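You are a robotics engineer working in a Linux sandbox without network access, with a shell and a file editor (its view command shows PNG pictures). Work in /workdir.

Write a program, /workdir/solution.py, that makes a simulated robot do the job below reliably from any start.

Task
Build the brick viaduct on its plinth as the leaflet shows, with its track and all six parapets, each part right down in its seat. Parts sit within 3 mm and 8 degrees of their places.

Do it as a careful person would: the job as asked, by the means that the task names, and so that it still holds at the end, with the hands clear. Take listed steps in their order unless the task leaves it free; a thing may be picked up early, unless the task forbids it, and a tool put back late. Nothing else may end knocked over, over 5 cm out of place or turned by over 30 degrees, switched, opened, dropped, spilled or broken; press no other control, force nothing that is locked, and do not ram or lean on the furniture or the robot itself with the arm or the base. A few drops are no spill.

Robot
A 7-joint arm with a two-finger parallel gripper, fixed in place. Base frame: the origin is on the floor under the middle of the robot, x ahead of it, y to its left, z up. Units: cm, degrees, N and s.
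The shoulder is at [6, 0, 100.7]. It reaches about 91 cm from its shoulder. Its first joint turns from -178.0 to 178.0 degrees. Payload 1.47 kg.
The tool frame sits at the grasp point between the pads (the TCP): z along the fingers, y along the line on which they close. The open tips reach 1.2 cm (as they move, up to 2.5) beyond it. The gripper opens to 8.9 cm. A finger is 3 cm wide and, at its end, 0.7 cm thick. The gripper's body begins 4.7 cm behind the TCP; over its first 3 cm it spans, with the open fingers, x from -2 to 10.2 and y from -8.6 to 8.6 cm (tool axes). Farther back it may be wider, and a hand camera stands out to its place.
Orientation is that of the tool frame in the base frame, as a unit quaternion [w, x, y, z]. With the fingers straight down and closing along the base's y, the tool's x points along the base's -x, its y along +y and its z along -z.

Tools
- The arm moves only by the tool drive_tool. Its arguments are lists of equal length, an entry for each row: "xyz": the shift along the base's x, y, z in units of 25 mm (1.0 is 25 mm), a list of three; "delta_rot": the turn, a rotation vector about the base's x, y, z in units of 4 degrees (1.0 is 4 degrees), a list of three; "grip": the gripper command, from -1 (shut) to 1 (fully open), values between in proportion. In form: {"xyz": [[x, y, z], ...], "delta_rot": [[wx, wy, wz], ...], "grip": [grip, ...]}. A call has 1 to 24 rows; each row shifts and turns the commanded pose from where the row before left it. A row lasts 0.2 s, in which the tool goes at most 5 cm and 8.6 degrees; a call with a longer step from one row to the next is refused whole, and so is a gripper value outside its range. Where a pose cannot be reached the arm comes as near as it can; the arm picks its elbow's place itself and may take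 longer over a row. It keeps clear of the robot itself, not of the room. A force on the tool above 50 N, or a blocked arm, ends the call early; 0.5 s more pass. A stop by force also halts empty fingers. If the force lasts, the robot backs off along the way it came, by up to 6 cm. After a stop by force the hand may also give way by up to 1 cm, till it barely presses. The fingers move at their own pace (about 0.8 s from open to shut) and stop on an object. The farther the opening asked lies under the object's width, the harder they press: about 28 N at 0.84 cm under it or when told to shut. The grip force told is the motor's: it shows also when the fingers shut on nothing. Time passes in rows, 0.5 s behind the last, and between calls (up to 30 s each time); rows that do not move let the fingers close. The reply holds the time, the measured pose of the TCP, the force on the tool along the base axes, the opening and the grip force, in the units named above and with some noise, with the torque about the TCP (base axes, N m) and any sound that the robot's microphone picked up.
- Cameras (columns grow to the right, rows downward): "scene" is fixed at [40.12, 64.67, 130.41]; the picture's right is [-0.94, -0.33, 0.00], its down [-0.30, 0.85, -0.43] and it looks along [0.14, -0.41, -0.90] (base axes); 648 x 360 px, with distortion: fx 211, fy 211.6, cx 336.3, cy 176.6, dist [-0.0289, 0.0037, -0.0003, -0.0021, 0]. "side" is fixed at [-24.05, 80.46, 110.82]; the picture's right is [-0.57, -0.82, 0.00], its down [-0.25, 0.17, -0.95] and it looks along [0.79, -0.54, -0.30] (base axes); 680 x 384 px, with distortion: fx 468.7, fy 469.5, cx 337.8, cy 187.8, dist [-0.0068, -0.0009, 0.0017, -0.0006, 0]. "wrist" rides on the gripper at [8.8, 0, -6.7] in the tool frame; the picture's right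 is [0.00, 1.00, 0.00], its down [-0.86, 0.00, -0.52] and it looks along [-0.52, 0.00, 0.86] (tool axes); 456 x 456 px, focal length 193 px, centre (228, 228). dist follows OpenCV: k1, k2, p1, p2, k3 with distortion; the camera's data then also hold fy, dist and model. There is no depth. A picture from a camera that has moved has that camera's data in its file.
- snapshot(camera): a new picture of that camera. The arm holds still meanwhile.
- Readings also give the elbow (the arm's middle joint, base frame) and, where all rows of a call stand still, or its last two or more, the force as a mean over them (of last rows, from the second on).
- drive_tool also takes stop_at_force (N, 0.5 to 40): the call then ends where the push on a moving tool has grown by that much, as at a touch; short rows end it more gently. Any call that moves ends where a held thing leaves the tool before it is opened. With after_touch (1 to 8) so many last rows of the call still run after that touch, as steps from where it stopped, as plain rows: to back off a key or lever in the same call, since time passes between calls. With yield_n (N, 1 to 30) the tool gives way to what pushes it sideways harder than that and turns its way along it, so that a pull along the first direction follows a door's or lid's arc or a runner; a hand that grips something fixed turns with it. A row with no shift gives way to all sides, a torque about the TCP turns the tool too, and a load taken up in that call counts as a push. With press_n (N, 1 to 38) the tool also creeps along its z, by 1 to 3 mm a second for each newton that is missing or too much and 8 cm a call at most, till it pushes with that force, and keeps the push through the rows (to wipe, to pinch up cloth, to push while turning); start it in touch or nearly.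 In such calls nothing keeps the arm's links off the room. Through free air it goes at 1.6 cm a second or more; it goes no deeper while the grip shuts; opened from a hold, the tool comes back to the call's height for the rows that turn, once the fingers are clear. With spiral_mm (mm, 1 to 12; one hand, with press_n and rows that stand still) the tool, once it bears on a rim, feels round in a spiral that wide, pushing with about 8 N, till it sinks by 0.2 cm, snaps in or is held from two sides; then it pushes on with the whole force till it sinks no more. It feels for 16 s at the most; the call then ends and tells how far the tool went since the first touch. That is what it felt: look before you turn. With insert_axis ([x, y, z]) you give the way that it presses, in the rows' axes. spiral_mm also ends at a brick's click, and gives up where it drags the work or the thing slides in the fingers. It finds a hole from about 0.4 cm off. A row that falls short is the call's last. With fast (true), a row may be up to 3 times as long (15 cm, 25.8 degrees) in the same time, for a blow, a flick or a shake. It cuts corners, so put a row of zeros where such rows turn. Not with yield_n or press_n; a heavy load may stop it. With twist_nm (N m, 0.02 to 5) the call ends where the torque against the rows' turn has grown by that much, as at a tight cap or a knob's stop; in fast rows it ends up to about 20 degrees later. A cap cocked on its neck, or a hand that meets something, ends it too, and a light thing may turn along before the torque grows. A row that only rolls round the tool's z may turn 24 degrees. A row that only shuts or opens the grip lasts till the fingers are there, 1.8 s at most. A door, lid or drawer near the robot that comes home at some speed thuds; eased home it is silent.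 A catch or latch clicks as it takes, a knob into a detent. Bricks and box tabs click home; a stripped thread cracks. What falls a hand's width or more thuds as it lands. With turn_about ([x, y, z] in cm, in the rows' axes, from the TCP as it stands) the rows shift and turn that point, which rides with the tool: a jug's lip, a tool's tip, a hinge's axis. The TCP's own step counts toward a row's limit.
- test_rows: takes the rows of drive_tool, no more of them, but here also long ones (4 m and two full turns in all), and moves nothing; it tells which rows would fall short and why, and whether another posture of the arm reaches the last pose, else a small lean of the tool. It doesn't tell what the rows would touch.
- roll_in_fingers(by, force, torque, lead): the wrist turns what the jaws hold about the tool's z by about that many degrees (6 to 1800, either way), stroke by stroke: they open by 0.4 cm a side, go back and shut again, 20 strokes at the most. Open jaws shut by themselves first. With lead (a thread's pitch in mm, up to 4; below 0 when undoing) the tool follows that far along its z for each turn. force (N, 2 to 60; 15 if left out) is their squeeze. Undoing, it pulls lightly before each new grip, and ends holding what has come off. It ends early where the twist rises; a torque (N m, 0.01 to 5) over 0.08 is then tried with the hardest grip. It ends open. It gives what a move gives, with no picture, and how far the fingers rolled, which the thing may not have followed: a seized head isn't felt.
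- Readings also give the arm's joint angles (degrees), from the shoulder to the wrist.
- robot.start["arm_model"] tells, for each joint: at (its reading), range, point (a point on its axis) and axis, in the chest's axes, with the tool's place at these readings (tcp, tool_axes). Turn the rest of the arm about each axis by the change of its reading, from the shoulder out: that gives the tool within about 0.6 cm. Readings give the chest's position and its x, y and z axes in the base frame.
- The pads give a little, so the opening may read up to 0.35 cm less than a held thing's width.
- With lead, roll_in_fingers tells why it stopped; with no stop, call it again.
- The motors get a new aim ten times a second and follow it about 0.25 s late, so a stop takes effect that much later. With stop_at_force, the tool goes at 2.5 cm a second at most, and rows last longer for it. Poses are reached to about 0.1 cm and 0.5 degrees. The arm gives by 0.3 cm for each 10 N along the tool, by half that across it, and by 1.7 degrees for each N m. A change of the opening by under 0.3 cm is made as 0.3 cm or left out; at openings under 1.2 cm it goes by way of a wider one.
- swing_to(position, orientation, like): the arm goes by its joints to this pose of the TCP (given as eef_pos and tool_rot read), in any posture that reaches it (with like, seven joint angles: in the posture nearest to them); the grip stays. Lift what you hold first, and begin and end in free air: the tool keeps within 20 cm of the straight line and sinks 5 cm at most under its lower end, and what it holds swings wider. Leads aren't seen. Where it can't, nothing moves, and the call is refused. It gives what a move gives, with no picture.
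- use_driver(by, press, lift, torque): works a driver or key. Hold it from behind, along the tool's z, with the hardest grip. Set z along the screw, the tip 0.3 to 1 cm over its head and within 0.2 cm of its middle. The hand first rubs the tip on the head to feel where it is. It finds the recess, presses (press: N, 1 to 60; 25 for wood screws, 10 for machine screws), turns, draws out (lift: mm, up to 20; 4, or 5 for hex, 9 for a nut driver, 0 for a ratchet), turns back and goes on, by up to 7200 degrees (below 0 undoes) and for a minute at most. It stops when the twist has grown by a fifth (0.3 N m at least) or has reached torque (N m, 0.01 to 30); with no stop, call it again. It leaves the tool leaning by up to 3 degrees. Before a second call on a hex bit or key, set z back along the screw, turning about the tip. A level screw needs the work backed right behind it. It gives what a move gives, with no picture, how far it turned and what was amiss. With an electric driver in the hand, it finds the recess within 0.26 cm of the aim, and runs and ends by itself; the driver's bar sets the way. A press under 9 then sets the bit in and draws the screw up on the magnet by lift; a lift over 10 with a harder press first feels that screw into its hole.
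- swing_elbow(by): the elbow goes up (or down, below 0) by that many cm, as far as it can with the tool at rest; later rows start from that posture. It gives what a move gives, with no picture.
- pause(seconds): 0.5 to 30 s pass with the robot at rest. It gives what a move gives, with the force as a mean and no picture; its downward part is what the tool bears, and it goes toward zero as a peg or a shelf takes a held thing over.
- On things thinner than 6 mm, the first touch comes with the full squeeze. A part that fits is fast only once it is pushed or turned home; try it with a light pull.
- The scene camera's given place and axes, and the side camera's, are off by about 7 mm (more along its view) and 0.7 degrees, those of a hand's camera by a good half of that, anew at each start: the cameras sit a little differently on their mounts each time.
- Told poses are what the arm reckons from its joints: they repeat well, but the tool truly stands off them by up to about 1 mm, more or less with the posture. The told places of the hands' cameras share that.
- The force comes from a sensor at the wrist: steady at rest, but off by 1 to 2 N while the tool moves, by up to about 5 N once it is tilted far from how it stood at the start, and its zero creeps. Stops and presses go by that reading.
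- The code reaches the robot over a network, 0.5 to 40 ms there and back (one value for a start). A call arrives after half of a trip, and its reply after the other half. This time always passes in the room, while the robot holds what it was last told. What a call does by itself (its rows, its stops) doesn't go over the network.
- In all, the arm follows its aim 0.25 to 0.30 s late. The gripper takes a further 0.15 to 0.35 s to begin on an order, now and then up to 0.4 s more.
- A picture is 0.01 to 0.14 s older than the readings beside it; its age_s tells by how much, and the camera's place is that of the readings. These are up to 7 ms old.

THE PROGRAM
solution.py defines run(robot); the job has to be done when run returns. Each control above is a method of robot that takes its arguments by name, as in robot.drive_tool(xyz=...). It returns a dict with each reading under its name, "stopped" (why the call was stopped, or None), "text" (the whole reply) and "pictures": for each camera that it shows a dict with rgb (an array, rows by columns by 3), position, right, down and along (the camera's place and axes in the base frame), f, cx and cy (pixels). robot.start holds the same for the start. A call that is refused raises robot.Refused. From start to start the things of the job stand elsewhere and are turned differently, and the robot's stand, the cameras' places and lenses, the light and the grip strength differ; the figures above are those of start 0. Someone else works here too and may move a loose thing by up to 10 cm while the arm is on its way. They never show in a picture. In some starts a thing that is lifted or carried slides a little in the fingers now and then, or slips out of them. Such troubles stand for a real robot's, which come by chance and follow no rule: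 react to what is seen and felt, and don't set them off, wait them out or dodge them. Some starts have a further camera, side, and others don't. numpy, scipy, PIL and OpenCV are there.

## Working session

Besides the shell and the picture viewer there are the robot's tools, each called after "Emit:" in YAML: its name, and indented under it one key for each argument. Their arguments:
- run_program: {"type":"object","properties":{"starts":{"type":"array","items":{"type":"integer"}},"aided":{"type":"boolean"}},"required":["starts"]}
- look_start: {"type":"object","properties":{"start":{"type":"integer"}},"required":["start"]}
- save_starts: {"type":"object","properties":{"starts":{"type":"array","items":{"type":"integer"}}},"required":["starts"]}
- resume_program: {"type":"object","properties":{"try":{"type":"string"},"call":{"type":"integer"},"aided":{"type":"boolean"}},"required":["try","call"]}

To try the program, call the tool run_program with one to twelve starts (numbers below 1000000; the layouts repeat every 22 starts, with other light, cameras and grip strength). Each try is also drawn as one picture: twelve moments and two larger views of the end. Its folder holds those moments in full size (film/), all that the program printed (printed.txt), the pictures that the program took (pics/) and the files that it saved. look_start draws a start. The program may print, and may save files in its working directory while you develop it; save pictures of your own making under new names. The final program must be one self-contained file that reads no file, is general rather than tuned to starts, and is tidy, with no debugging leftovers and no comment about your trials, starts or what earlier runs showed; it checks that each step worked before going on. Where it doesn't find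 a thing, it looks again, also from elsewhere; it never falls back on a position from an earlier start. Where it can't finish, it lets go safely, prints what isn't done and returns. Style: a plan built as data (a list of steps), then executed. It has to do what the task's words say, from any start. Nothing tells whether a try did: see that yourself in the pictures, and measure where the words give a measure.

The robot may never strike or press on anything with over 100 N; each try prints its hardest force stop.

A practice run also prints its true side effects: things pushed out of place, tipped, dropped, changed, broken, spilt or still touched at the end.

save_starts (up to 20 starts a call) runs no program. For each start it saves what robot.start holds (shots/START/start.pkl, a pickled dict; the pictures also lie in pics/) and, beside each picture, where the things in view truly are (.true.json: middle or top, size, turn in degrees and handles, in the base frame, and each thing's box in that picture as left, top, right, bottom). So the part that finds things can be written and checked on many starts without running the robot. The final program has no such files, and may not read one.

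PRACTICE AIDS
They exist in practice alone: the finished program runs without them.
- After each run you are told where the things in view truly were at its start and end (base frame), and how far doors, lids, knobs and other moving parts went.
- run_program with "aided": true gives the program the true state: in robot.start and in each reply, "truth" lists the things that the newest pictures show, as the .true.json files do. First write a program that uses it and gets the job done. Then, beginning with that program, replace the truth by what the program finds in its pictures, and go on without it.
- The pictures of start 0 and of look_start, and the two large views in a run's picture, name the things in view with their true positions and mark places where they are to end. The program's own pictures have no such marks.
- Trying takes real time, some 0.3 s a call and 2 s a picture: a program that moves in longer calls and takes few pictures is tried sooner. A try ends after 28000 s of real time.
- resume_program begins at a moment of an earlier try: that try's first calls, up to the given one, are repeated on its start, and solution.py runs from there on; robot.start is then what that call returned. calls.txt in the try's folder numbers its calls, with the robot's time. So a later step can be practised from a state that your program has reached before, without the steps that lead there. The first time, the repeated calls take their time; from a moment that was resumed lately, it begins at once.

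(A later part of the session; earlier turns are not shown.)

```bash
cd /workdir && cat src/h_plan.py
```

```text
# ------------------------------------------------------------------------------ choosing a grasp

Grasp = namedtuple("Grasp", "pose width square cost")
Transfer = namedtuple("Transfer", "body grasp opening goal seats cost")
Drag = namedtuple("Drag", "body tool move")
Push = namedtuple("Push", "body tool move")
STAND_OFF, LIFT, HOVER = 4.0, 1.5, 1.0
WIDEST = 7.5


def quarter_turns(kind, up):
    """The axes of a part that can come to point up instead of this one, by a quarter turn in the fingers."""
    return [sign * np.cross(axis, up) for axis in np.eye(3)[SHAPES[kind].size < WIDEST] if axis @ up == 0
            for sign in (1, -1)]


@functools.cache
def turns_to_upright(kind, *up):
    reached, turns = [np.array(up)], 0
    while not any(direction[2] == 1 for direction in reached):
        reached, turns = [after for before in reached for after in quarter_turns(kind, before)], turns + 1
    return turns


def up_axis(body, leave_out=None):
    """The part's own axis, with its sign, that points up the most."""
    up = body.pose[2, :3] * (np.arange(3) != leave_out)
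    return np.sign(up) * (np.arange(3) == np.abs(up).argmax())


def pad_contact(shape, tool):
    """Where the pads of a tool at this pose in the part's frame meet it: ends along y, area and middle."""
    points, _, _, area = shape.fine_skin
    x, y, z = apply(invert(tool), points).T
    under = (np.abs(x) < 1.3) & (z < 0) & (z > -2.8)
    if under.sum() < 10:
        return 0.0, 0.0, 0.0, shape.middle
    low, high = y[under].min(), y[under].max()
    sides = under & (y < low + 0.06), under & (y > high - 0.06)
    return low, high, area * min(side.sum() for side in sides), sum(points[side].mean(0) for side in sides) / 2


def grasps_along(shape, axis, up, approach, closing, offsets):
    """Grasps across one axis, over the face that looks along up, at several places and depths."""
    across = np.eye(3)[axis]
    along, sideways = np.cross(across, up), np.cross(closing, approach)
    height, length = shape.size @ np.abs(up), shape.size @ np.abs(along)
    skew = np.degrees(np.arccos(min(abs(closing @ across), 1)))
    if height < 1 and skew >= 1:
        return
    deepest = height - min(0.2, 0.25 * height)
    depths = (0.65, 0.85, 1.1, 1.5) if height < 3 else (1.4, 2.2, 3.2, 4.2)
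    for offset, depth in itertools.product(offsets, np.unique(np.minimum(depths, deepest))):
        tip = shape.middle + up * (height / 2 - depth + 1.5 * abs(sideways @ up))
        tip += along * (offset * length + (approach @ along) * min(1.2, depth / 2))
        tool = frame(np.column_stack([sideways, closing, approach]), tip)
        low, high, area, middle = pad_contact(shape, tool)
        if area > 0.08 if skew < 1 else np.ptp(pad_contact(shape, tool @ shift(0, 0, -0.15))[:2]) > 0.95 * shape.size[axis]:
            tool = tool @ shift(0, (low + high) / 2, -tip_reach(min(high - low, OPEN)))
            cost = 0.35 * abs((middle - shape.middle) @ along) + 0.7 * (axis != 1)
            cost += 0.8 / depth + (0.7 / np.sqrt(area) if skew < 1 else 1 + (skew / 18) ** 2)
            yield from (Grasp(tool @ spin(Z, side), high - low, skew < 1, cost) for side in (0, 180))


def skew_turns(across, outward):
    """Tool orientations that lean away from the robot: straight outward, or about a level closing line near across."""
    for tilt, roll in itertools.product((0, 7, 15, 25, 35, 45), range(0, 180, 12)):
        yield spin(np.cross(outward, Z), tilt) @ spin(Z, roll) @ spin(X, 180)
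    for yaw, tilt in itertools.product((-26, -14, 14, 26), (-32, -20, 20, 32)):
        turn = spin(Z, np.degrees(np.arctan2(across[1], across[0])) + 90 + yaw) @ spin(X, 180) @ spin(Y, tilt)
        if turn[:3, 2] @ outward > 0.1:
            yield turn


def grasps_of(body, outward=None):
    """Ways to hold a part, as tool poses in its frame.

    Square grasps lie flat on two faces. Given the way out from the robot, skew ones are added,
    which keep the tool upright or lean it outward whichever way the part lies.
    """
    grasps = []
    for axis in np.flatnonzero(body.shape.size < WIDEST):
        across = np.eye(3)[axis]
        for quarter, tilt in itertools.product(range(0, 360, 90), (0, 10, -10, 20, -20, 32, -32, 44, -44)):
            up = apply(spin(across, quarter), np.roll(across, 1)).round()
            approach = apply(spin(across, tilt), -up)
            if abs(body.pose[2, axis]) < 0.72 and body.pose[2, :3] @ approach < -0.3:
                grasps += grasps_along(body.shape, axis, up, approach, across, (0, 0.18, -0.18, 0.33, -0.33))
        for turn in skew_turns(body.pose[:3, axis], outward) if outward is not None else ():
            _, closing, approach = (invert(body.pose) @ turn)[:3, :3].T
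            if 0.66 < abs(closing[axis]) < 0.995:
                grasps += grasps_along(body.shape, axis, up_axis(body, axis), approach, closing, (0, 0.25, -0.25))
    return grasps


def slant_cost(tool):
    return (tilt_of(-tool[:3, 2]) / 35) ** 2


def rises_for(tool):
    """Heights at which to check a way straight up; a slanted finger could catch on a ledge between coarse ones."""
    return (3, 7, 12, 17) if tilt_of(-tool[:3, 2]) < 4 else np.arange(1.2, 18, 1.2)


def way_in(tool):
    """Poses that the hand passes on its way to a grasp and away from it."""
    way = [tool @ shift(0, 0, -back) for back in (0, STAND_OFF / 2, STAND_OFF)]
    return np.array(way + [shift(0, 0, rise) @ pose for pose in (way[0], way[-1]) for rise in rises_for(tool)])


def landed(tool, body):
    """The pose at which the shut fingers come down on a part from near this one, or None if they miss it."""
    tool, own = shift(0, 0, 1) @ tool, body.solids()
    inner, whole = (free_fall(solids(finger_boxes(0)[:2] * share, tool), own, 2.0) for share in ((0.8, 0.6, 1), 1))
    return shift(0, 0, -whole) @ tool if inner < 2.0 and whole < 1.6 else None


def rights(transfer):
    """Whether a transfer brings its part nearer to upright."""
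    before, after = (up_axis(transfer.body.at(pose)) for pose in (transfer.body.pose, transfer.goal))
    return turns_to_upright(transfer.body.kind, *after) < turns_to_upright(transfer.body.kind, *before)


class Planner:
    """Chooses how to take a part and where to put it: in its seat if it can, else nearer to that."""

    def __init__(self, world, heeds_loose=True):
        self.world, self.arm, self.heeds_loose = world, world.hand.arm, heeds_loose
        self.failed, self.tried = [], []

    def obstacles(self, body):
        return self.world.obstacles(without=[body] if self.heeds_loose else self.world.loose)

    def bearing(self, pose):
        return unit((pose[:3, 3] - self.arm.points[0]) * (1, 1, 0))

    def reach(self, point):
        return np.linalg.norm((point - self.arm.points[0])[:2])

    def failures_at(self, body):
        return [pose for pose in self.failed if np.linalg.norm(pose[:3, 3] - body.middle) < body.shape.size.max() / 2 + 2]

    def forget(self, body):
        here = self.failures_at(body)
        self.failed = [pose for pose in self.failed if not any(pose is other for other in here)]

    def reach_cost(self, tool, obstacles, lift):
        """The cost of a pose and of the ways to it and from it, or None."""
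        arm, stand_off = self.arm, tool @ shift(0, 0, -STAND_OFF)
        if (angles := arm.solve(tool)) is None or arm.solve(shift(0, 0, lift) @ tool, angles) is None:
            return None
        if (back := arm.solve(stand_off, angles)) is None or len(arm.rise(stand_off, back, stand_off[2, 3] + 3)) < 2:
            return None
        top = arm.rise(tool, angles, max(tool[2, 3], self.world.site[2, 3] + 18) + 6)[-1][0]
        if clearance(arm.forearm(angles), obstacles) < 1 or clearance(solids(hand_boxes(3), top), obstacles) < 2:
            return None
        return arm.strain(angles)

    def room(self, tool, width, obstacles, sides):
        """The widest of the openings that leaves the hand room on its way in, and a cost for tightness."""
        if clearance(solids(hand_boxes(max(width + 2 * sides[-1], 1.3), width), tool), obstacles, 0.2) < 0.1:
            return None, None
        way = way_in(tool)
        for side in sides:
            opening = max(width + 2 * side, 1.3)
            gap = clearance(solids(hand_boxes(opening, width), way), obstacles, 0.5)
            if gap > 0.1 and opening < OPEN:
                return opening, 1.5 * (0.5 - gap) + 0.8 * (sides[0] - side)
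        return None, None

    def is_under_cover(self, body):
        """Whether a part that lies on the ground would catch on an arch or a deck if it were lifted."""
        cover = [other.solids() for other in self.world.seated.values() if other.kind in ("arch", "deck")]
        if not cover or self.world.is_aloft(body):
            return False
        now, lifted = (clearance(solids(body.shape.boxes, [shift(0, 0, rise) @ body.pose for rise in rises]),
                                 np.concatenate(cover), 0.3) for rises in ([0], range(1, 14)))
        return lifted < now - 0.15

    def way_out(self, body, grasp, obstacles):
        """The level move that takes a part, once it is lifted a little, out from under the viaduct, or None."""
        if not self.is_under_cover(body):
            return np.zeros(3)
        carried = np.concatenate([body.solids(), solids(hand_boxes(grasp.width), body.pose @ grasp.pose)])
        for line, sign in itertools.product((unit(length_of(body) * (1, 1, 0)), self.world.site[:3, 1]), (-1, 1)):
            for move in np.outer(np.arange(1, 15), sign * line):
                rows, moved = carried.copy(), body.at(shift(move + LIFT * Z) @ body.pose)
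                rows[:, 0] += move + LIFT * Z
                if clearance(rows, obstacles, 0.2) < 0.1 or self.arm.solve(moved.pose @ grasp.pose) is None:
                    break
                if not self.is_under_cover(moved.at(shift(-sign * line) @ moved.pose)):
                    return move
        return None

    def picks(self, body, grasps, obstacles, extra_cost=lambda grasp: 0):
        """The grasps that can be had on the part as it lies, cheapest first, with opening and cost."""
        own, covered, beyond_reach = body.solids(), self.is_under_cover(body), set()
        may_graze = body.kind == "parapet" and self.world.is_aloft(body)
        costs = [grasp.cost + slant_cost(body.pose @ grasp.pose) + extra_cost(grasp) for grasp in grasps]
        for index in np.argsort(costs):
            if np.isinf(costs[index]):
                return
            grasp = grasps[index]
            tool = body.pose @ grasp.pose
            if (spot := tuple(np.round(np.r_[tool[:3, 3] / 0.7, 10 * tool[:3, :2].ravel()]))) in beyond_reach:
                continue
            opening, tightness = self.room(tool, grasp.width, obstacles, (0.9, 0.6, 0.35))
            if not opening and may_graze and grasp.square:
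                opening, tightness = self.room(shift(0, 0, 0.2) @ tool, grasp.width, obstacles, (0.6, 0.35))[0], 2.0
            if not opening or clearance(solids(hand_boxes(grasp.width + 0.4 if grasp.square else opening), tool), own) < 0.1:
                continue
            if (strain := self.reach_cost(tool, obstacles, 5)) is None:
                beyond_reach.add(spot)
            elif not covered or self.way_out(body, grasp, obstacles) is not None:
                again = sum(abs(tool[:3, 1] @ pose[:3, 1]) ** 4 * (1 + (np.abs(tool - pose).max() < 0.6)) / 2
                            for pose in self.failures_at(body))
                yield grasp, opening, costs[index], tightness + strain + 2.5 * again

    def to_seat(self, body, seat, proud):
        """The best transfer of a part into its seat, where it may be let go that much proud."""
        obstacles, best = self.obstacles(body), None
        goals = [way.pose for way in body.at(seat).ways_round()]

        def at_seat(grasp):
            tool = seat @ grasp.pose
            return slant_cost(tool) if grasp.square and tilt_of(-tool[:3, 2]) < 40 else np.inf

        for grasp, opening, base, extra in self.picks(body, grasps_of(body), obstacles, at_seat):
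            if best and base > best.cost:
                break
            for goal in goals:
                tool = shift(0, 0, proud) @ goal @ grasp.pose
                release, tightness = self.room(tool, grasp.width, obstacles, (0.4,))
                if release and (strain := self.reach_cost(tool, obstacles, 7)) is not None:
                    roll = np.linalg.norm(turn_between(body.pose, goal)) / 400
                    if not best or base + extra + tightness + strain + roll < best.cost:
                        best = Transfer(body, grasp, opening, goal, True, base + extra + tightness + strain + roll)
        return best

    def to_channel(self, body, seat):
        """For a track in its channel: a push on its end if it lies flat, else a grasp that lines it up as it shuts."""
        goal = min(body.at(seat).ways_round(), key=body.distance)
        off = invert(goal.pose) @ body.pose
        x, y, z = apply(off, body.shape.middle) - body.shape.middle
        if body.kind != "track" or off[2, 2] < 0.95 or abs(off[1, 0]) > 0.14 or max(abs(x) / 4, abs(y), abs(z)) > 1:
            return None
        (length, width, _), obstacles = body.shape.size, self.obstacles(body)
        turns = sorted((goal.pose @ spin(X, 180) @ spin(Z, side) for side in (0, 180)),
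                       key=lambda turn: np.linalg.norm(turn_between(self.world.hand.aim, turn)))
        along = goal.pose[:3, 0] * np.sign(x)
        if abs(x) > 0.15 and body.distance(goal.at(goal.pose @ shift(x, 0, 0))) < 0.3:
            for turn in turns:
                tool = shift((abs(x) + length / 2 + 2.0) * along + (0.2 + tip_reach(0)) * Z) @ turn
                move = -(abs(x) + 0.55) * along
                if self.can_sink(self.world.obstacles(), tool) and self.can_slide(obstacles, tool, move):
                    return Push(body, tool, move)
        for turn in turns:
            tool = shift(abs(x) * along + (0.37 + tip_reach(width)) * Z) @ turn
            opening = self.room(tool, width, obstacles, (abs(y) + 0.8,))[0]
            if opening and self.reach_cost(tool, obstacles, 5) is not None:
                return Transfer(body, Grasp(invert(body.pose) @ tool, width, True, 0), opening, goal.pose, True, 0)
        return None

    def free_spots(self, body, avoid=()):
        """Roomy places on the board at a handy reach, clear of the points to avoid."""
        obstacles, spots = self.obstacles(body)[len(SURROUNDINGS):], []
        for x, y in itertools.product(range(-39, 40, 3), np.arange(-17, 9, 2.5)):
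            place = self.world.site @ shift(x, y, 0)
            gaps = [clearance(solids(np.array([[(-0.1, -0.1, low), (0.1, 0.1, 15)]]), place), obstacles, enough)
                    for low, enough in ((0.1, 8), (3, 14))]
            if gaps[0] > 3 and all(np.linalg.norm((place[:3, 3] - point)[:2]) > 15 for point in avoid):
                rim = max(6 - min(BOARD_X[1] - abs(x), y - BOARD_Y[0], BOARD_Y[1] - y), 0)
< truncated lines 273-299 >
...     if turns_to_upright(body.kind, *after) < now:
                tip = body.shape.middle + (up + after) * (body.shape.size / 2 - 0.3)
                tool = body.pose @ frame(np.column_stack([unit(up - after), across, -unit(up + after)]), tip)
                width = body.shape.size @ np.abs(across)
                for pose in (tool @ spin(Z, side) @ shift(0, 0, -tip_reach(width)) for side in (0, 180)):
                    if self.room(pose, width, obstacles, (0.6,))[0] and self.reach_cost(pose, obstacles, 5) is not None:
                        return True
        return now == 0

    def overhang(self, body):
        """How far a thin part that stands on its end would reach past the board's long edges if it fell over."""
        thin, height = body.shape.size.argmin(), body.shape.size @ np.abs(up_axis(body))
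        if height < 10 * body.shape.size[thin]:
            return 0
        ends = apply(invert(self.world.site), body.middle + np.outer((-1, 1), 1.3 * height * body.pose[:3, thin]))
        return max(BOARD_Y[0] - ends[:, 1].min(), ends[:, 1].max() - BOARD_Y[1], 0)

    def place_for(self, body, grasp, spots, limit=np.inf):
        """The cost and the pose of the best place on the board for a part held so, or None."""
        obstacles, best = self.obstacles(body), None
        for (base, turn), (rank, spot), yaw in itertools.product(
                self.rests(body, grasp), enumerate(spots), range(0, 360, 30)):
            if base + 0.2 * rank > limit - 0.3:
                continue
            stood = body.at(spot @ spin(Z, yaw) @ turn @ shift(-body.shape.middle))
            stood = stood.at(shift(0, 0, spot[2, 3] - stood.bottom) @ stood.pose)
            if self.elbow_room(stood, obstacles) < 1.5:
                continue
            tool = stood.pose @ grasp.pose
            release, tightness = self.room(tool, grasp.width, obstacles, (0.6,))
            if release and (strain := self.reach_cost(tool, obstacles, 4)) is not None:
                cost = base + 0.2 * rank + tightness + strain + 0.5 * abs(self.bearing(tool) @ tool[:3, 1])
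                cost += self.overhang(stood)
                if cost < limit:
                    cost += 4 * (not self.can_go_on(stood, obstacles)) + 0.3 * RANDOM.random()
                if cost < limit:
                    limit, best = cost, (cost, stood.pose)
        return best

    def to_board(self, body, avoid=()):
        """The best transfer to a free place on the board."""
        spots, best, tried = self.free_spots(body, avoid), None, Counter()
        for grasp, opening, base, extra in self.picks(body, grasps_of(body, self.bearing(body.pose)), self.obstacles(body),
                                                      lambda grasp: self.rests(body, grasp)[0][0]):
            if (best and base > best.cost - 0.5) or tried.total() > 30:
                break
            if tried[turn := tuple(grasp.pose[:3, :3].round(1).ravel())] < 2:
                tried[turn] += 1
                taking = base + extra - self.rests(body, grasp)[0][0]
                if place := self.place_for(body, grasp, spots, best.cost - taking if best else np.inf):
                    best = Transfer(body, grasp, opening, place[1], False, taking + place[0])
        return best

    def laid_flat(self, body):
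        """The part set flat on the board or on the table, or None if it would lie across an edge."""
        x, y, _ = apply(invert(self.world.site) @ body.pose, box_corners(body.shape.hull)).T
        on_board = (np.abs(x) < BOARD_X[1]) & (y > BOARD_Y[0]) & (y < BOARD_Y[1])
        if on_board.any() != on_board.all() or y.min() < TABLE_FRONT + 0.8 or np.abs(x).max() > 54:
            return None
        return levelled(body, self.world.site[2, 3] - BOARD_THICKNESS * (not on_board.all()))

    def elbow_room(self, body, obstacles):
        """How much free ground a part would have round it if it lay flat where it is, up to 4 cm."""
        if (flat := self.laid_flat(body)) is None:
            return -np.inf
        on_board = flat.bottom > self.world.site[2, 3] - 0.1
        return clearance(flat.hull(), np.delete(obstacles, [0, 1] if on_board else [1], 0), 4) - 3 * (not on_board)

    def pushers(self, point, length):
        """Poses of the shut hand with its lowest spot at the point, square to a length; upright ones first."""
        tips = box_corners(finger_boxes(0)[:2]).reshape(-1, 3)
        heading = np.degrees(np.arctan2(length[1], length[0]))
        leans = [np.eye(4)] + [spin(apply(spin(Z, heading + way), X), tilt)
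                               for tilt in (10, 18, 27, 38) for way in range(0, 360, 90)]
        for lean, roll in itertools.product(leans, (0, 180, 90, 270)):
            turn = lean @ spin(Z, heading + roll) @ spin(X, 180)
            points = apply(turn, tips)
            yield shift(point - points[points[:, 2] < points[:, 2].min() + 0.2].mean(0)) @ turn

    def can_push(self, obstacles, *poses):
        return (clearance(solids(hand_boxes(0), poses), obstacles, 0.1) > 0.05
                and self.reach_cost(poses[-1], obstacles, 4) is not None)

    def can_sink(self, obstacles, tool):
        """Whether the shut hand can come in to over a pose and sink to it; no pose is tried twice."""
        way = [shift(0, 0, rise) @ tool @ shift(0, 0, -STAND_OFF) for rise in rises_for(tool)]
        way += [shift(0, 0, HOVER) @ tool @ shift(0, 0, -back) for back in (STAND_OFF, STAND_OFF / 2, 0)]
        return all(np.abs(tool - move.tool).max() > 0.3 for move in self.tried) and self.can_push(obstacles, *way, tool)

    def can_slide(self, obstacles, tool, move):
        return self.can_push(obstacles, *between(tool, shift(move) @ tool, 2.0))

    @staticmethod
    def free_moves(body, line, obstacles):
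        """The moves along a line, up to the first that takes the part into something."""
        def gap(move):
            return clearance(body.at(shift(move + 0.2 * Z) @ body.pose).hull(), obstacles, 0.0)

        jammed = gap(0 * Z) - 0.05
        return itertools.takewhile(lambda move: gap(move) > jammed, line)

    def awkwardness(self, body, obstacles):
        """A cost for a place that is cramped or far out."""
        room = self.elbow_room(body, obstacles) + clearance(body.hull(), self.world.leaflet.solids(), 4)
        return 0.3 * max(self.reach(body.middle) - 64, 0) - room

    def slides(self, body, obstacles):
        """The straight moves that are open to a part, the best first; if it can be grasped, only to better places."""
        limit = self.awkwardness(body, obstacles) - 0.3 if any(self.picks(body, grasps_of(body), obstacles)) else np.inf
        options, moves = [], []
        for heading in range(0, 360, 15):
            direction = apply(spin(Z, heading), self.world.site[:3, 0])
            for move in self.free_moves(body, np.outer(np.arange(1.5, 38, 1.5), direction), obstacles):
                if (cost := self.awkwardness(body.at(shift(move) @ body.pose), obstacles)) < limit:
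                    options.append((cost + 0.06 * np.linalg.norm(move) + 0.3 * RANDOM.random(), move))
        for _, move in sorted(options, key=lambda option: option[0]):
            if len(moves) < 40 and all(np.linalg.norm(move - other) > 2 for other in moves):
                moves.append(move)
        return moves

    def to_shove(self, body):
        """A push from behind the upper end of a part that leans lengthwise, to make it drop flat."""
        length = length_of(body)
        if abs(unit(length)[2]) < 0.07:
            return None
        length *= -np.sign(length[2])
        ahead, obstacles = unit(length * (1, 1, 0)), self.world.obstacles()
        corners = apply(body.pose, box_corners(body.shape.hull))
        end = corners[(corners - body.middle) @ length < 0]
        for back in (1.5, 2.3):
            for tool in self.pushers(np.r_[end[:, :2].mean(0), end[:, 2].min() + 0.35] - back * ahead, length):
                move = (back + 2) * ahead
                if self.can_sink(obstacles, tool) and self.can_slide(self.obstacles(body), tool, move):
                    return Drag(body, tool, move)
        return None

    def budges(self, body, obstacles):
        """The short moves that are open to a part on top of the viaduct; one toward the deck's edge comes first."""
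        x, y, _ = apply(invert(self.world.site), body.middle)
        along, outward = self.world.site[:3, 0], self.world.site[:3, 1] * np.sign(y)
        lines = [np.outer((0.45, 0.9, 1.35)[:1 + 2 * (abs(y) < 1.2)], outward), np.outer((0.45, 0.9, 1.35), -outward)]
        lines += [np.outer(np.arange(1.5, 11 - sign * x, 1.5), sign * along) for sign in (1, -1)]
        return [move for line in lines for move in self.free_moves(body, line, obstacles)]

    def to_turn(self, body):
        """A pull on the near end of a part that lies far out, to make it point at the robot: the hand leans that way."""
        outward, obstacles = self.bearing(body.pose), self.obstacles(body)
        length = length_of(body) * np.sign(length_of(body) @ outward)
        if self.reach(body.middle) < 68 or unit(length) @ outward > 0.85 or self.laid_flat(body) is None:
            return None
        inward, far_end = unit(np.cross(length, np.cross(length, outward))), body.middle + length / 2
        side = body.middle - 0.35 * length - inward * (body.shape.size @ np.abs(inward @ body.pose[:3, :3])) / 2
        for angle, back in itertools.product((30, 20, 12), (1.4, 2.2, 3.0)):
            turned = body.at(about(far_end, spin(unit(np.cross(inward, length)), angle)) @ body.pose)
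            if self.laid_flat(turned) and clearance(turned.hull(), obstacles[len(SURROUNDINGS):]) > 0.2:
                move = inward * (back - 0.8 + 0.8 * np.linalg.norm(length) * np.tan(np.radians(angle)))
                for tool in self.pushers(np.r_[side[:2], body.bottom + 0.2] - back * inward, length):
                    if self.can_sink(self.world.obstacles(), tool) and self.can_slide(obstacles, tool, move):
                        return Push(body, tool, move)
        return None

    def draggers(self, body, obstacles):
        """Poses in which the shut hand can press on a part: on its middle line if it can, else on its edge."""
        length, tools = length_of(body), []
        top = body.middle + Z * (body.shape.size @ np.abs(up_axis(body))) / 2
        for side, along in itertools.product((0, 1.5, -1.5, 2.7, -2.7), (0, 0.35, -0.35)):
            poses = (landed(tool, body) for tool in self.pushers(top + along * length + side * unit(np.cross(length, Z)), length))
            tools += itertools.islice((tool for tool in poses if tool is not None and self.can_sink(obstacles, tool)), 5)
            if len(tools) > 14:
                break
        return tools

    def drags(self, body, obstacles):
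        """The drags that can be made on a part, the best first; directions that have failed twice are left out."""
        aloft = self.world.is_aloft(body)
        shunned = obstacles if aloft else np.concatenate([obstacles, self.world.berth()])
        if not (tools := self.draggers(body, shunned)):
            return
        in_vain = [drag.move for drag in self.tried if drag.body.kind == body.kind and drag.body.offset(body) < 0.8]
        for move in (self.budges if aloft else self.slides)(body, obstacles):
            if aloft or sum(unit(move) @ unit(other) > 0.8 for other in in_vain) < 2:
                usable = (Drag(body, tool, move) for tool in tools if self.can_slide(shunned, tool, move))
                yield from itertools.islice(usable, 1)

    def to_drag(self, body):
        """A drag or a push with the shut hand that takes a part to where it can be grasped, or nearer to that."""
        aloft = self.world.is_aloft(body)
        if aloft and body.kind != "parapet":
            return None
        if not aloft and (shove := self.to_shove(body)):
            return shove
        obstacles, grasps, fallback = self.obstacles(body), grasps_of(body if aloft else levelled(body, 0)), None
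        for drag in itertools.islice(self.drags(body, obstacles), 16):
            moved = body.at(shift(drag.move) @ body.pose)
            if any(self.picks(moved if aloft else self.laid_flat(moved), grasps, obstacles)):
                return drag
            fallback = fallback or drag
        return (None if aloft else self.to_turn(body)) or fallback

    def aside(self, body, avoid):
        """A move that takes a part out of the way."""
        return self.to_board(body, avoid) or self.to_drag(body)

    def unblock(self, body, seat, proud, liftable):
        """A move for a loose neighbour that is in the way of the transfer that the part needs, or None."""
        alone = Planner(self.world, heeds_loose=False)
        wish = alone.to_seat(body, seat, proud) or alone.to_board(body)
        if wish is None or (liftable and not wish.seats and not rights(wish)):
            return None
        ways = [way_in(pose @ wish.grasp.pose) for pose in [body.pose] * (not (liftable and wish.seats)) + [wish.goal] * wish.seats]
        swept = solids(hand_boxes(wish.opening, wish.grasp.width), np.concatenate(ways))
        for other in sorted(self.world.loose, key=lambda other: clearance(swept, other.hull())):
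            if other is not body and clearance(swept, other.hull()) < 0.2:
                if move := self.aside(other, [body.middle, seat[:3, 3]]):
                    return move
        return None

    def easiest(self, kind, seat, proud):
        """The loose part of that kind to take next."""
        def effort(body):
            if self.world.is_aloft(body) and len(self.failures_at(body)) < 10:
                return 0
            direct = self.to_seat(body, seat, proud)
            return direct.cost if direct else 20 + self.reach(body.middle) + 30 * len(self.failures_at(body))
        return min((body for body in self.world.loose if body.kind == kind), key=effort)

    def choose(self, body, seat, proud):
        """Straight into the seat; else a stop on the board, a neighbour out of the way, or a drag."""
        failures = len(self.failures_at(body))
        may_drag = not self.world.is_at_viaduct(body) or (self.world.is_aloft(body) and abs(body.pose[2, 2]) < 0.5)
        if drag := failures % 4 == 3 and may_drag and self.to_drag(body):
            self.failed.append(drag.tool)
            return drag
        direct, lining_up = self.to_seat(body, seat, proud), self.to_channel(body, seat)
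        if lining_up and (not direct or failures % 2):
            return lining_up
        if direct and direct.cost < 6 + 6 * self.world.is_aloft(body):
            return direct
        staged = self.to_board(body)
        if direct:
            return staged if staged and staged.cost + 4 < direct.cost else direct
        if staged and rights(staged):
            return staged
        return self.unblock(body, seat, proud, staged is not None) or staged or self.to_drag(body)
```

```bash
cd /workdir && cat src/i_build.py
```

```text
# ------------------------------------------------------------------------------------ the plan

Step = namedtuple("Step", "name kind place rests_on beside")
SPANS = {"left": -9.0, "middle": 0.0, "right": 9.0}
LEGS = ["left abutment", "left pier", "right pier", "right abutment"]

PLAN = [
    Step("left abutment", "abutment", shift(-14.5, 0, 1.4), [], []),
    Step("right abutment", "abutment", shift(14.5, 0, 1.4) @ spin(Z, 180), [], []),
    Step("left pier", "pier", shift(-4.5, 0, 1.4), [], []),
    Step("right pier", "pier", shift(4.5, 0, 1.4), [], []),
    *(Step(f"{span} arch", "arch", shift(x, 0, 7.55), LEGS[i:i + 2], []) for i, (span, x) in enumerate(SPANS.items())),
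    Step("middle deck", "deck", shift(0, 0, 11.95), ["middle arch"], []),
    Step("left deck", "deck", shift(-9.01, 0, 11.95), ["left arch"], ["middle deck"]),
    Step("right deck", "deck", shift(9.01, 0, 11.95), ["right arch"], ["middle deck"]),
    Step("left track", "track", shift(-6.8, 0, 12.9), ["left deck", "middle deck"], []),
    Step("right track", "track", shift(6.8, 0, 12.9), ["right deck", "middle deck"], ["left track"]),
    *(Step(f"{side} {span} parapet", "parapet", shift(x, y, 12.75), [f"{span} deck"], [])
      for side, y in (("far", 2.3), ("near", -2.3)) for span, x in SPANS.items()),
]
PLACES = {step.name: step.place for step in PLAN}

# Offsets to try, in turn, when a part lands on its seat's rim or on a neighbour's end. The second one is
# wide of the seat, and so tells how high the rim is for a part that may have slid in the fingers.
ALONG_FIRST = [(0, 0), (0, 0.4), (0, 0), (-0.15, 0), (0.15, 0), (0, 0.12), (0, -0.12),
               (-0.3, 0), (0.3, 0), (0, 0.24), (0, -0.24)]
ACROSS_FIRST = [(0, 0), (0, 0.3), (0, 0), (0, -0.12), (0, 0.12), (-0.1, 0), (0.1, 0), (-0.1, -0.12), (0.1, 0.12),
                (-0.1, 0.12), (0.1, -0.12), (-0.2, 0), (0.2, 0), (0, -0.24), (0, 0.24)]
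END_PROBES = np.outer((0, 0, -0.07, 0.07, -0.14, 0.14, -0.04, 0.04, -0.24, 0.24, -0.36, 0.36), (1, 0))

# Per kind: the height over its seat from which it is lined up, how proud the fingers may have to let it go,
# how high it stands on the seat's rim, the height above which it has landed on a neighbour's end instead,
# the rim probes, whether the seat is an open channel, and where along it the part is pressed home.
Fit = namedtuple("Fit", "hover proud rim end_stop probes channel presses")
FITS = {
    "abutment": Fit(1.8, 0, 0.7, np.inf, ALONG_FIRST, False, (-0.5,)),
    "pier": Fit(1.8, 0, 0.7, np.inf, ALONG_FIRST, False, (0,)),
    "arch": Fit(6.2, 0, 4.7, np.inf, ALONG_FIRST, False, (0,)),
    "deck": Fit(2.0, 0, 0.4, 0.7, ACROSS_FIRST, False, (0,)),
    "track": Fit(2.0, 0.25, 0.38, 0.47, ACROSS_FIRST, True, (-4.5, 4.5)),
    "parapet": Fit(2.4, 0, 0.38, 1.1, ACROSS_FIRST, False, (-2.6, 2.6)),
}
TOO_LOW, TOO_HIGH = -0.15, 0.1
TRIES_PER_STEP = 20
ROUNDS = 3


# --------------------------------------------------------------------------------- doing the job

class Builder:
    def __init__(self, robot):
        self.hand = Hand(robot)
        self.world = World(self.hand, PLAN)
        self.planner = Planner(self.world)
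        self.pressed_in_vain = set()

    def seat_of(self, step, view=None):
        """Where the step's part belongs, going by its neighbours, as seen in this view if one is given."""
        world, seats = self.world, []
        guides = [(world.seated[name], PLACES[name]) for name in step.rests_on + step.beside if name in world.seated]
        for guide, place in guides or [(Body(PLINTH, world.site), np.eye(4))]:
            if view:
                others = [body for body in world.fixed() + [self.hand.load] if body.distance(guide) > 1e-6]
                guide = fit_edges(guide, [view], others, (0.1, 0.1, 0.005, 0.02, 0.02, 0.4), radii=(2.5, 2, 1.5))[0]
            seats += [pose @ invert(place) @ step.place for pose in (guide.pose, guide.pose @ spin(Z, 180))
                      if pose[:3, 0] @ (world.site @ place)[:3, 0] > 0]
        seat = world.site @ step.place
        move = np.mean([(other - seat)[:3, 3] for other in seats], 0) * (0.8, 0.8, 0)
        return shift(move) @ seat @ spin(Z, np.mean([turn_between(seat, other)[2] for other in seats]))

    def check_hold(self, view, skew=False):
        """Finds how the held part sits in the fingers: it may have slid down or swivelled between the pads."""
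        hand, world = self.hand, self.world
        load, axes = hand.held.at(view.tool @ hand.held.pose), view.tool[:3, :3]
        known = world.fixed() + world.loose
        evidence = Evidence(world, [view], known, grounded=False)
        pads, down = apply(view.tool, 2 * Z), axes[2, 1] * axes[:, 1] - Z
        poses = np.array([[shift(drop * down) @ about(pads, spin(axes[:, 1], swivel)) @ load.pose
                           for drop in np.arange(0, 2.5, 0.15)] for swivel in range(-12, 13, 3)])
        scores = evidence.score(load, poses.reshape(-1, 4, 4)).reshape(poses.shape[:2])
        starts = [(load, (0.12, 0.06, 0.05, 0.3, 0.5, 0.4), 0.1)]
        starts += [(load.at(poses[row, scores[row].argmax()]), (0.1, 0.06, 0.12, 0.3, 1.5, 0.4), -0.045 * abs(row - 4))
                   for row in {4, *np.argsort(-scores.max(1))[:3]}]
        starts += [(start, (0.5, 0.2, 0.5, 6, 8, 6), 0.07)
                   for start in ([load, evidence.search(load, reach=0.5, rounds=9)] if skew else [])]
        fits = []
        for start, slack, bonus in starts:
            seen, support = fit_edges(start, [view], known, slack, axes, (2.5, 2, 1.5, 1.5))
            fits.append((support + bonus + 0.3 * evidence.quality(seen)[0], support, seen))
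        _, support, seen = max(fits, key=lambda fit: fit[0])
        if DEBUG: DEBUG('hold', hand.held, load.at(invert(view.tool) @ seen.pose), [round(f[0],2) for f in fits]+[support])
        if support > 0.4:
            hand.held = seen.at(invert(view.tool) @ seen.pose)

    def sight(self, body):
        """A last look at a part from where the hand is about to go down on it."""
        view = self.hand.look(self.world.mount)
        others = self.world.fixed() + [other for other in self.world.loose if other is not body]
        seen, support = fit_edges(body, [view], others, (0.15, 0.15, 0.02, 0.3, 0.3, 1), radii=(3, 2, 1.5))
        if DEBUG: DEBUG('sight', body, seen, support)
        if support < 0.4 and len(view.edges_of(body, others)[0]) > 25:
            raise Setback(f"the {body.kind} is not where it was", body)
        return seen if support > 0.5 else body

    def take(self, transfer):
        hand, world, grasp = self.hand, self.world, transfer.grasp
        self.planner.failed.append(transfer.body.pose @ grasp.pose)
        hand.spread(transfer.opening, world.obstacles())
        hand.travel(transfer.body.pose @ grasp.pose @ shift(0, 0, -STAND_OFF), world.obstacles())
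        body = self.sight(transfer.body)
        tool = body.pose @ grasp.pose
        hand.centre_on(tool @ shift(0, 0, -STAND_OFF))
        end, thin = hand.aim @ shift(0, 0, STAND_OFF), body.middle[2] - body.bottom < 0.58
        if hand.drive(shift(0, 0, 0.4 * thin) @ end, step=0.4, touch=5):
            if np.linalg.norm((hand.pose - tool)[:3, 3]) > 0.3:
                raise Setback(f"the fingers met something on the way to the {body.kind}", transfer.body)
            hand.drive(hand.aim @ shift(0, 0, -0.12))
        elif thin:
            body = self.gauge(body, end, world.obstacles(without=[transfer.body]))
        least = grasp.width if grasp.square else body.shape.size[np.abs(grasp.pose[:3, 1]).argmax()]
        hand.grip(least - 1.3)
        width = hand.reading["width"]
        if not max(least - 0.45, 0.25) < width < grasp.width + 0.3 or hand.reading["grip_force"] < 8:
            raise Setback(f"the fingers missed the {body.kind}", transfer.body)
        held = invert(hand.pose) @ body.pose
        if grasp.square or width < least + 0.03:
            closing = held[:3, np.abs(held[1, :3]).argmax()]
            held = about(apply(held, body.shape.middle), aligning(closing * np.sign(closing[1]), Y)) @ held
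            held[1, 3] -= np.mean(pad_contact(body.shape, invert(held) @ shift(0, 0, tip_reach(width)))[:2])
        world.loose.remove(transfer.body)
        hand.held = body.at(held)
        way_out = self.planner.way_out(transfer.body, grasp, world.obstacles())
        if hand.nudge(0, 0, LIFT, step=0.4, touch=20) or (way_out.any() and hand.nudge(way_out, step=0.4, touch=6)):
            world.loose.append(self.let_go(0.4))
            raise Setback(f"the {body.kind} does not come free", world.loose[-1])
        self.planner.forget(transfer.body)

    def gauge(self, body, tool, obstacles):
        """Brings the open fingers to a thin part at a height that is taken from the ground beside it."""
        hand, rise = self.hand, 0.0
        if clearance(hand.solids(shift(0, 0, -1.2) @ tool), obstacles) < 0:
            rise = hand.feel(obstacles)
            if DEBUG: DEBUG('gauge', round(rise, 2))
        rise = rise if abs(rise) < 0.4 else 0.0
        hand.drive(shift(0, 0, rise) @ tool, step=0.4)
        return body.at(shift(0, 0, rise) @ body.pose)

    def let_go(self, side, sweep=False):
        """Opens a little and draws back; returns the part where it was left.

        With sweep, the open fingers first push it to and fro, so that it drops off its seat's rim.
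        """
        hand = self.hand
        body = hand.load
        hand.grip(max(hand.reading["width"] + 0.1 + 2 * side, 1.3))
        if sweep:
            low = shift(0, 0, -0.2) @ hand.aim
            hand.drive(*(low @ shift(0, y, 0) for y in (0, side + 0.22, -side - 0.2, side + 0.05, 0)), step=0.15)
        hand.drive(hand.aim @ shift(0, 0, -STAND_OFF), step=1.0)
        return body

    def put_down_here(self):
        """Lowers the held part onto whatever is under it, and lets go."""
        self.hand.feel(self.world.obstacles(), beyond=3.0)
        self.world.loose.append(self.let_go(0.6))

    def stand(self, wish=None, skew=False):
        """Stands the held part on the board, at the wished place if it can, and looks how it has come to rest."""
        hand, world = self.hand, self.world
        hand.drive(*(pose for pose, _ in hand.arm.rise(hand.aim, hand.angles, hand.aim[2, 3] + 2)))
        self.check_hold(hand.look(world.mount), skew)
        grasp = Grasp(invert(hand.held.pose), hand.reading["width"], True, 0)
        spots = self.planner.free_spots(hand.load)
        if wish is not None:
            spots.insert(0, shift(*(wish.middle - world.site[:3, 3]) * (1, 1, 0)) @ world.site)
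        place = self.planner.place_for(hand.load, grasp, spots)
        if place is None:
            self.put_down_here()
            raise Setback("there is no good place to put a part down", world.loose[-1])
        goal = place[1]
        hand.travel(shift(0, 0, 3) @ goal @ invert(hand.held.pose), world.obstacles())
        self.check_hold(hand.look(world.mount))
        hand.drive(shift(0, 0, 2.5) @ goal @ invert(hand.held.pose), step=0.4, touch=3)
        rise = hand.feel(world.obstacles(), beyond=2.0)
        if DEBUG: DEBUG('stand', hand.load, round(rise, 2))
        body = self.let_go(0.6)
        world.loose.append(levelled(body, world.site[2, 3]))
        world.inspect(world.loose[-1])

    def insert(self, step, goal):
        """Lines the held part up over its seat and lowers it, feeling round if it lands on the rim."""
        hand, world, fit = self.hand, self.world, FITS[step.kind]
        flip = spin(Z, 180 * (goal[:3, 0] @ self.seat_of(step)[:3, 0] < 0))
        hand.travel(shift(0, 0, fit.hover) @ goal @ invert(hand.held.pose), world.obstacles())
        rims, on_end, height = [], 0, fit.hover
        while len(rims) < len(fit.probes) and on_end < len(END_PROBES):
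            view = hand.look(world.mount)
            self.check_hold(view)
            seat = self.seat_of(step, view)
            tool = seat @ shift(*END_PROBES[on_end] + fit.probes[len(rims)], 0) @ flip @ invert(hand.held.pose)
            hover = shift(0, 0, height) @ tool
            if np.linalg.norm(turn_between(hand.aim, tool)) > 15 or clearance(hand.solids(hover), world.obstacles()) < -0.3:
                break
            hand.centre_on(hover)
            gap = hand.sink_to(tool[2, 3])
            if DEBUG: DEBUG('insert', step, [on_end, len(rims)], gap, '', seat)
            sunk = gap < 0.6 * fit.rim or hand.pose[2, 3] < max(rims, default=-np.inf) - 0.75 * fit.rim
            if sunk or (fit.channel and gap < fit.end_stop):
                return self.let_go(0.4, sweep=not sunk)
            if gap < fit.end_stop:
                rims.append(hand.pose[2, 3])
            elif rims:
                rims.append(-np.inf)
            else:
                on_end += 1
            height = max(height, min(gap + min(fit.rim, 0.8) + 0.4, fit.hover + 2))
            hand.nudge(0, 0, tool[2, 3] + height - hand.aim[2, 3], step=1.0)
        raise Setback(f"the {step.name} does not go into its seat", part(step.kind, goal))

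    def touch_top(self, body, along, obstacles):
        """Presses on a part with the shut fingers, which stay there; tells how much higher it is than thought."""
        hand = self.hand
        top = apply(body.pose, body.shape.hull[1] * Z + along * X)
        lengthwise = body.pose[:3, 0] * (1, 1, 0) * np.sign(body.pose[:3, 0] @ hand.aim[:3, 0])
        above = shift(top + (1.3 + tip_reach(0)) * Z) @ frame(np.column_stack(
            [unit(lengthwise), np.cross(-Z, unit(lengthwise)), -Z]))
        if np.linalg.norm(turn_between(hand.aim, above)) < 45 and np.linalg.norm((above - hand.aim)[:3, 3]) < 10:
            hand.drive(shift(0, 0, max(above[2, 3] - hand.aim[2, 3], 0)) @ hand.aim, above, step=2.0)
        else:
            hand.travel(above, obstacles)
        hand.grip(0)
        return hand.feel(obstacles)

    def press(self, body, along, obstacles):
        """Presses a part down and, if it stands a little proud, rubs it to and fro till it sinks in."""
        hand = self.hand
        rise = self.touch_top(body, along, obstacles)
        if TOO_HIGH < rise < 0.9 and not FITS[body.kind].channel:
            if DEBUG: DEBUG('rub', round(rise, 2))
            rubs = [(0, 0), (0, 0.3), (0, -0.3), (0, 0), (0.3, 0), (-0.3, 0), (0, 0)]
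            hand.drive(*(hand.aim @ shift(*rub, 0.12) for rub in rubs), step=0.15)
            hand.nudge(0, 0, 0.6)
            rise = hand.feel(obstacles)
        return rise

    def press_home(self, body):
        """Presses on a part in its seat; tells whether it stands at the right height wherever it is pressed on."""
        obstacles = np.concatenate([self.world.obstacles(), body.solids()])
        rises = [self.press(body, along, obstacles) for along in FITS[body.kind].presses]
        self.hand.nudge(0, 0, 3)
        if DEBUG: DEBUG('judge', None, body, 0, rises)
        return TOO_LOW < min(rises) and max(rises) < TOO_HIGH

    def verify(self, step, body):
        """Makes sure that a part is in its seat and right down; if not, it counts as loose."""
        world, down = self.world, self.press_home(body)
        world.unseat(step.name)
        off = invert(world.site @ step.place) @ body.pose
        if not down or (FITS[step.kind].channel and (abs(off[0, 3]) > 0.2 or abs(off[1, 0]) > 0.03)):
            world.loose.append(body)
            self.pressed_in_vain.add(step.name)
            raise Setback(f"the {step.name} is not right in its seat", body)
        world.seated[step.name] = body
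        world.trust(step.name)

    def as_seated(self, step, body):
        """A part that has been let go in its seat, where the hand camera now shows it."""
        hand, world = self.hand, self.world
        body = levelled(body, (world.site @ step.place)[2, 3])
        return fit_edges(body, [hand.look(world.mount)], world.fixed(), (0.1, 0.1, 0.005, 0.02, 0.02, 0.5),
                         radii=(2.5, 2, 1.5))[0]

    def verify_doubted(self):
        """Presses once more what may have been hit or has not shown, once nothing can be lying on it."""
        world = self.world
        if not world.missing() and not any(map(world.is_at_viaduct, world.loose)):
            for step in world.top_steps():
                if step.name in world.doubted:
                    self.verify(step, world.seated[step.name])

    def set_fingers_down(self, tool):
        """Brings the shut fingers down at a pose till they touch; tells how much higher than thought that was."""
        hand, obstacles = self.hand, self.world.obstacles()
        hand.spread(0, obstacles)
        hand.travel(shift(0, 0, HOVER) @ tool @ shift(0, 0, -STAND_OFF), obstacles)
        if hand.drive(shift(0, 0, HOVER) @ tool, step=0.4, touch=4):
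            raise Setback("the fingers met something on their way down")
        return hand.feel(obstacles, beyond=1.0)

    def drag(self, body, tool, move):
        """Presses the shut fingers on a part and slides it along."""
        hand, world = self.hand, self.world
        if np.isfinite(self.set_fingers_down(tool)):
            hand.nudge(0, 0, -0.1)
            world.loose.remove(body)
            body = body.at(shift(hand.wipe(move, 4)) @ body.pose)
            world.loose.append(body)
        world.inspect(body)

    def push(self, body, tool, move):
        """Sets the shut fingers down behind a part and pushes it along, just clear of the ground."""
        hand = self.hand
        self.planner.failed.append(body.pose)
        if -0.6 < self.set_fingers_down(tool) < 0.25:
            hand.nudge(0, 0, 0.25)
            hand.nudge(move, step=0.2, touch=4)
            hand.nudge(-0.4 * unit(move))
        hand.nudge(0, 0, 3)
        self.world.inspect(body)

    def carry_out(self, move, step):
        if isinstance(move, (Drag, Push)):
            self.planner.tried.append(move)
            (self.drag if isinstance(move, Drag) else self.push)(*move)
        elif move.seats:
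            self.take(move)
            self.verify(step, self.as_seated(step, self.insert(step, move.goal)))
        else:
            self.take(move)
            self.stand(move.body.at(move.goal), skew=not move.grasp.square)

    def seems_seated(self, body, step):
        """Whether a loose part is so near to a step's place that pressing on it may be all it needs."""
        return (body.kind == step.kind and step.name not in self.pressed_in_vain and tilt_of(body.pose[:3, 2]) < 10
                and body.offset(part(step.kind, self.seat_of(step))) < 0.9)

    def next_step(self, tries):
        """The first open step that has tries left; one whose part seems to be in place goes ahead."""
        steps = [step for step in self.world.open_steps() if tries[step.name] < TRIES_PER_STEP]
        return max(steps, key=lambda step: any(self.seems_seated(body, step) for body in self.world.loose), default=None)

    def advance(self, step, attempt):
        """Moves one part: into the step's seat, or else to where that is easier."""
        world, planner, proud = self.world, self.planner, FITS[step.kind].proud
        seat = part(step.kind, self.seat_of(step))
        above = seat.at(shift(0, 0, 0.5) @ seat.pose).hull()
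        in_the_way = [body for body in world.loose if clearance(body.solids(), above) < 0]
        if not in_the_way and step.kind in world.missing() and self.press_home(seat):
            world.seated[step.name] = seat
            return
        if not in_the_way and not any(body.kind == step.kind for body in world.loose):
            raise Setback(f"no {step.kind} is in sight")
        body = in_the_way[0] if in_the_way else planner.easiest(step.kind, seat.pose, proud)
        if self.seems_seated(body, step):
            world.loose.remove(body)
            self.verify(step, self.as_seated(step, body))
            return
        self.pressed_in_vain.discard(step.name)
        if body.pose[2, 2] < 0.9999 and body not in world.fresh and not (body := world.inspect(body, 50 * attempt)):
            return
        clear_seat = body.kind != step.kind or (attempt % 4 == 3 and world.is_aloft(body))
        move = planner.aside(body, [seat.middle]) if clear_seat else None
        if move is None and body.kind == step.kind:
            move = planner.choose(body, seat.pose, proud)
        if DEBUG: DEBUG('plan', step, body, move)
        if move is None:
            planner.failed.append(shift(body.middle))
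            raise Setback(f"the {body.kind} can be neither grasped nor pushed", body)
        self.carry_out(move, step)

    def recover(self, setback, attempt):
        """Frees the hand, and looks for whatever has gone astray."""
        hand, world = self.hand, self.world
        if hand.held is not None:
            self.stand()
        else:
            hand.grip(max(hand.reading["width"] + 1.2 * (hand.reading["grip_force"] > 5), hand.order))
            with contextlib.suppress(Setback):
                hand.drive(hand.aim @ shift(0, 0, -STAND_OFF), step=1.0)
        if setback.body is None or world.is_at_viaduct(setback.body):
            world.doubted |= set(world.seated)
        if setback.body is not None:
            world.inspect(setback.body, 50 * attempt)
        elif not world.missing():
            world.look_over(turn=25 * attempt)
        for look in (world.survey, world.look_over):
            if world.missing() or world.belied:
                look(turn=25 * attempt)

    def carefully(self, action, attempt):
        """Does an action, and clears up after it if it goes wrong; tells whether it went well."""
        try:
            action()
            return True
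        except Setback as first:
            setback = first
        for retry in range(3):
            print(setback)
            try:
                self.recover(setback, attempt + retry)
                break
            except Setback as further:
                setback = further
        if self.hand.held is not None:
            self.put_down_here()
        return False

    def check_over(self, attempt):
        """Looks the viaduct over, and presses what is then in doubt."""
        self.world.look_over(turn=30 * attempt)
        self.verify_doubted()

    def explore(self):
        """Finds the board and the parts, from other viewpoints if that goes wrong."""
        for attempt in range(ROUNDS - 1):
            try:
                return self.world.explore(turn=20 * attempt)
            except Setback as setback:
                print(setback)
                self.withdraw()
        return self.world.explore(turn=-20)

    def build(self):
        """Works through the plan, and again through whatever a check then finds amiss."""
        world, tries = self.world, Counter()
        self.explore()
        for attempt in range(ROUNDS):
            while step := self.next_step(tries):
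                self.carefully(lambda: self.advance(step, tries[step.name]), tries[step.name])
                self.carefully(self.verify_doubted, tries[step.name])
                tries[step.name] += 1 if any(body.kind == step.kind for body in world.loose) else 5
            if self.carefully(lambda: self.check_over(attempt), attempt) and not world.open_steps():
                return
            tries = Counter({name: min(count, TRIES_PER_STEP - 4) for name, count in tries.items()})

    def withdraw(self):
        """Lets go of whatever is held, and lifts the open hand clear."""
        hand = self.hand
        if hand.held is not None:
            self.put_down_here()
        hand.drive(*(pose for pose, _ in hand.arm.rise(hand.aim, hand.angles, hand.robot.start["eef_pos"][2])))
        hand.grip(OPEN)


def run(robot):
    builder = Builder(robot)
    for action in (builder.build, builder.withdraw):
        try:
            action()
        except (Setback, robot.Refused) as trouble:
            print(f"given up: {trouble}")
    left = [step.name for step in PLAN if step.name not in builder.world.seated]
    print("not done: " + ", ".join(left) if left else "the viaduct is built")
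```

```bash
cd /workdir && for s in 330 333 336 339 340; do echo "=== $s"; cat runs/037_start$s/printed.txt | cut -c1-160 | uniq -c | tail -25; done
```

```text
=== 330
      1 a arch has left the fingers
      5 the arch can be neither grasped nor pushed
      1 not done: right arch, right deck, right track, far right parapet, near right parapet
      1 calls 1497 sim 2560 real 2687 cpu 436
=== 333
      1 a abutment has left the fingers
      1 a pier has left the fingers
      1 the arch is not where it was
      1 a deck has left the fingers
      2 a track has left the fingers
      1 not done: near right parapet
      1 calls 1860 sim 3224 real 3379 cpu 346
=== 336
      2 a abutment has left the fingers
      1 a pier has left the fingers
      1 the arch is not where it was
      2 no deck is in sight
      1 not done: right deck, right track, far right parapet, near right parapet
      1 calls 1120 sim 1682 real 1891 cpu 167
=== 339
      1 the pier has left the fingers
      3 a arch has left the fingers
      2 the arch can be neither grasped nor pushed
      1 not done: right arch, right deck, right track, far right parapet, near right parapet
      1 calls 1244 sim 1971 real 2249 cpu 215
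=== 340
      3 a deck has left the fingers
      2 a parapet has left the fingers
      1 the parapet can be neither grasped nor pushed
      1 not done: near right parapet
      1 calls 1372 sim 2284 real 2554 cpu 281
```

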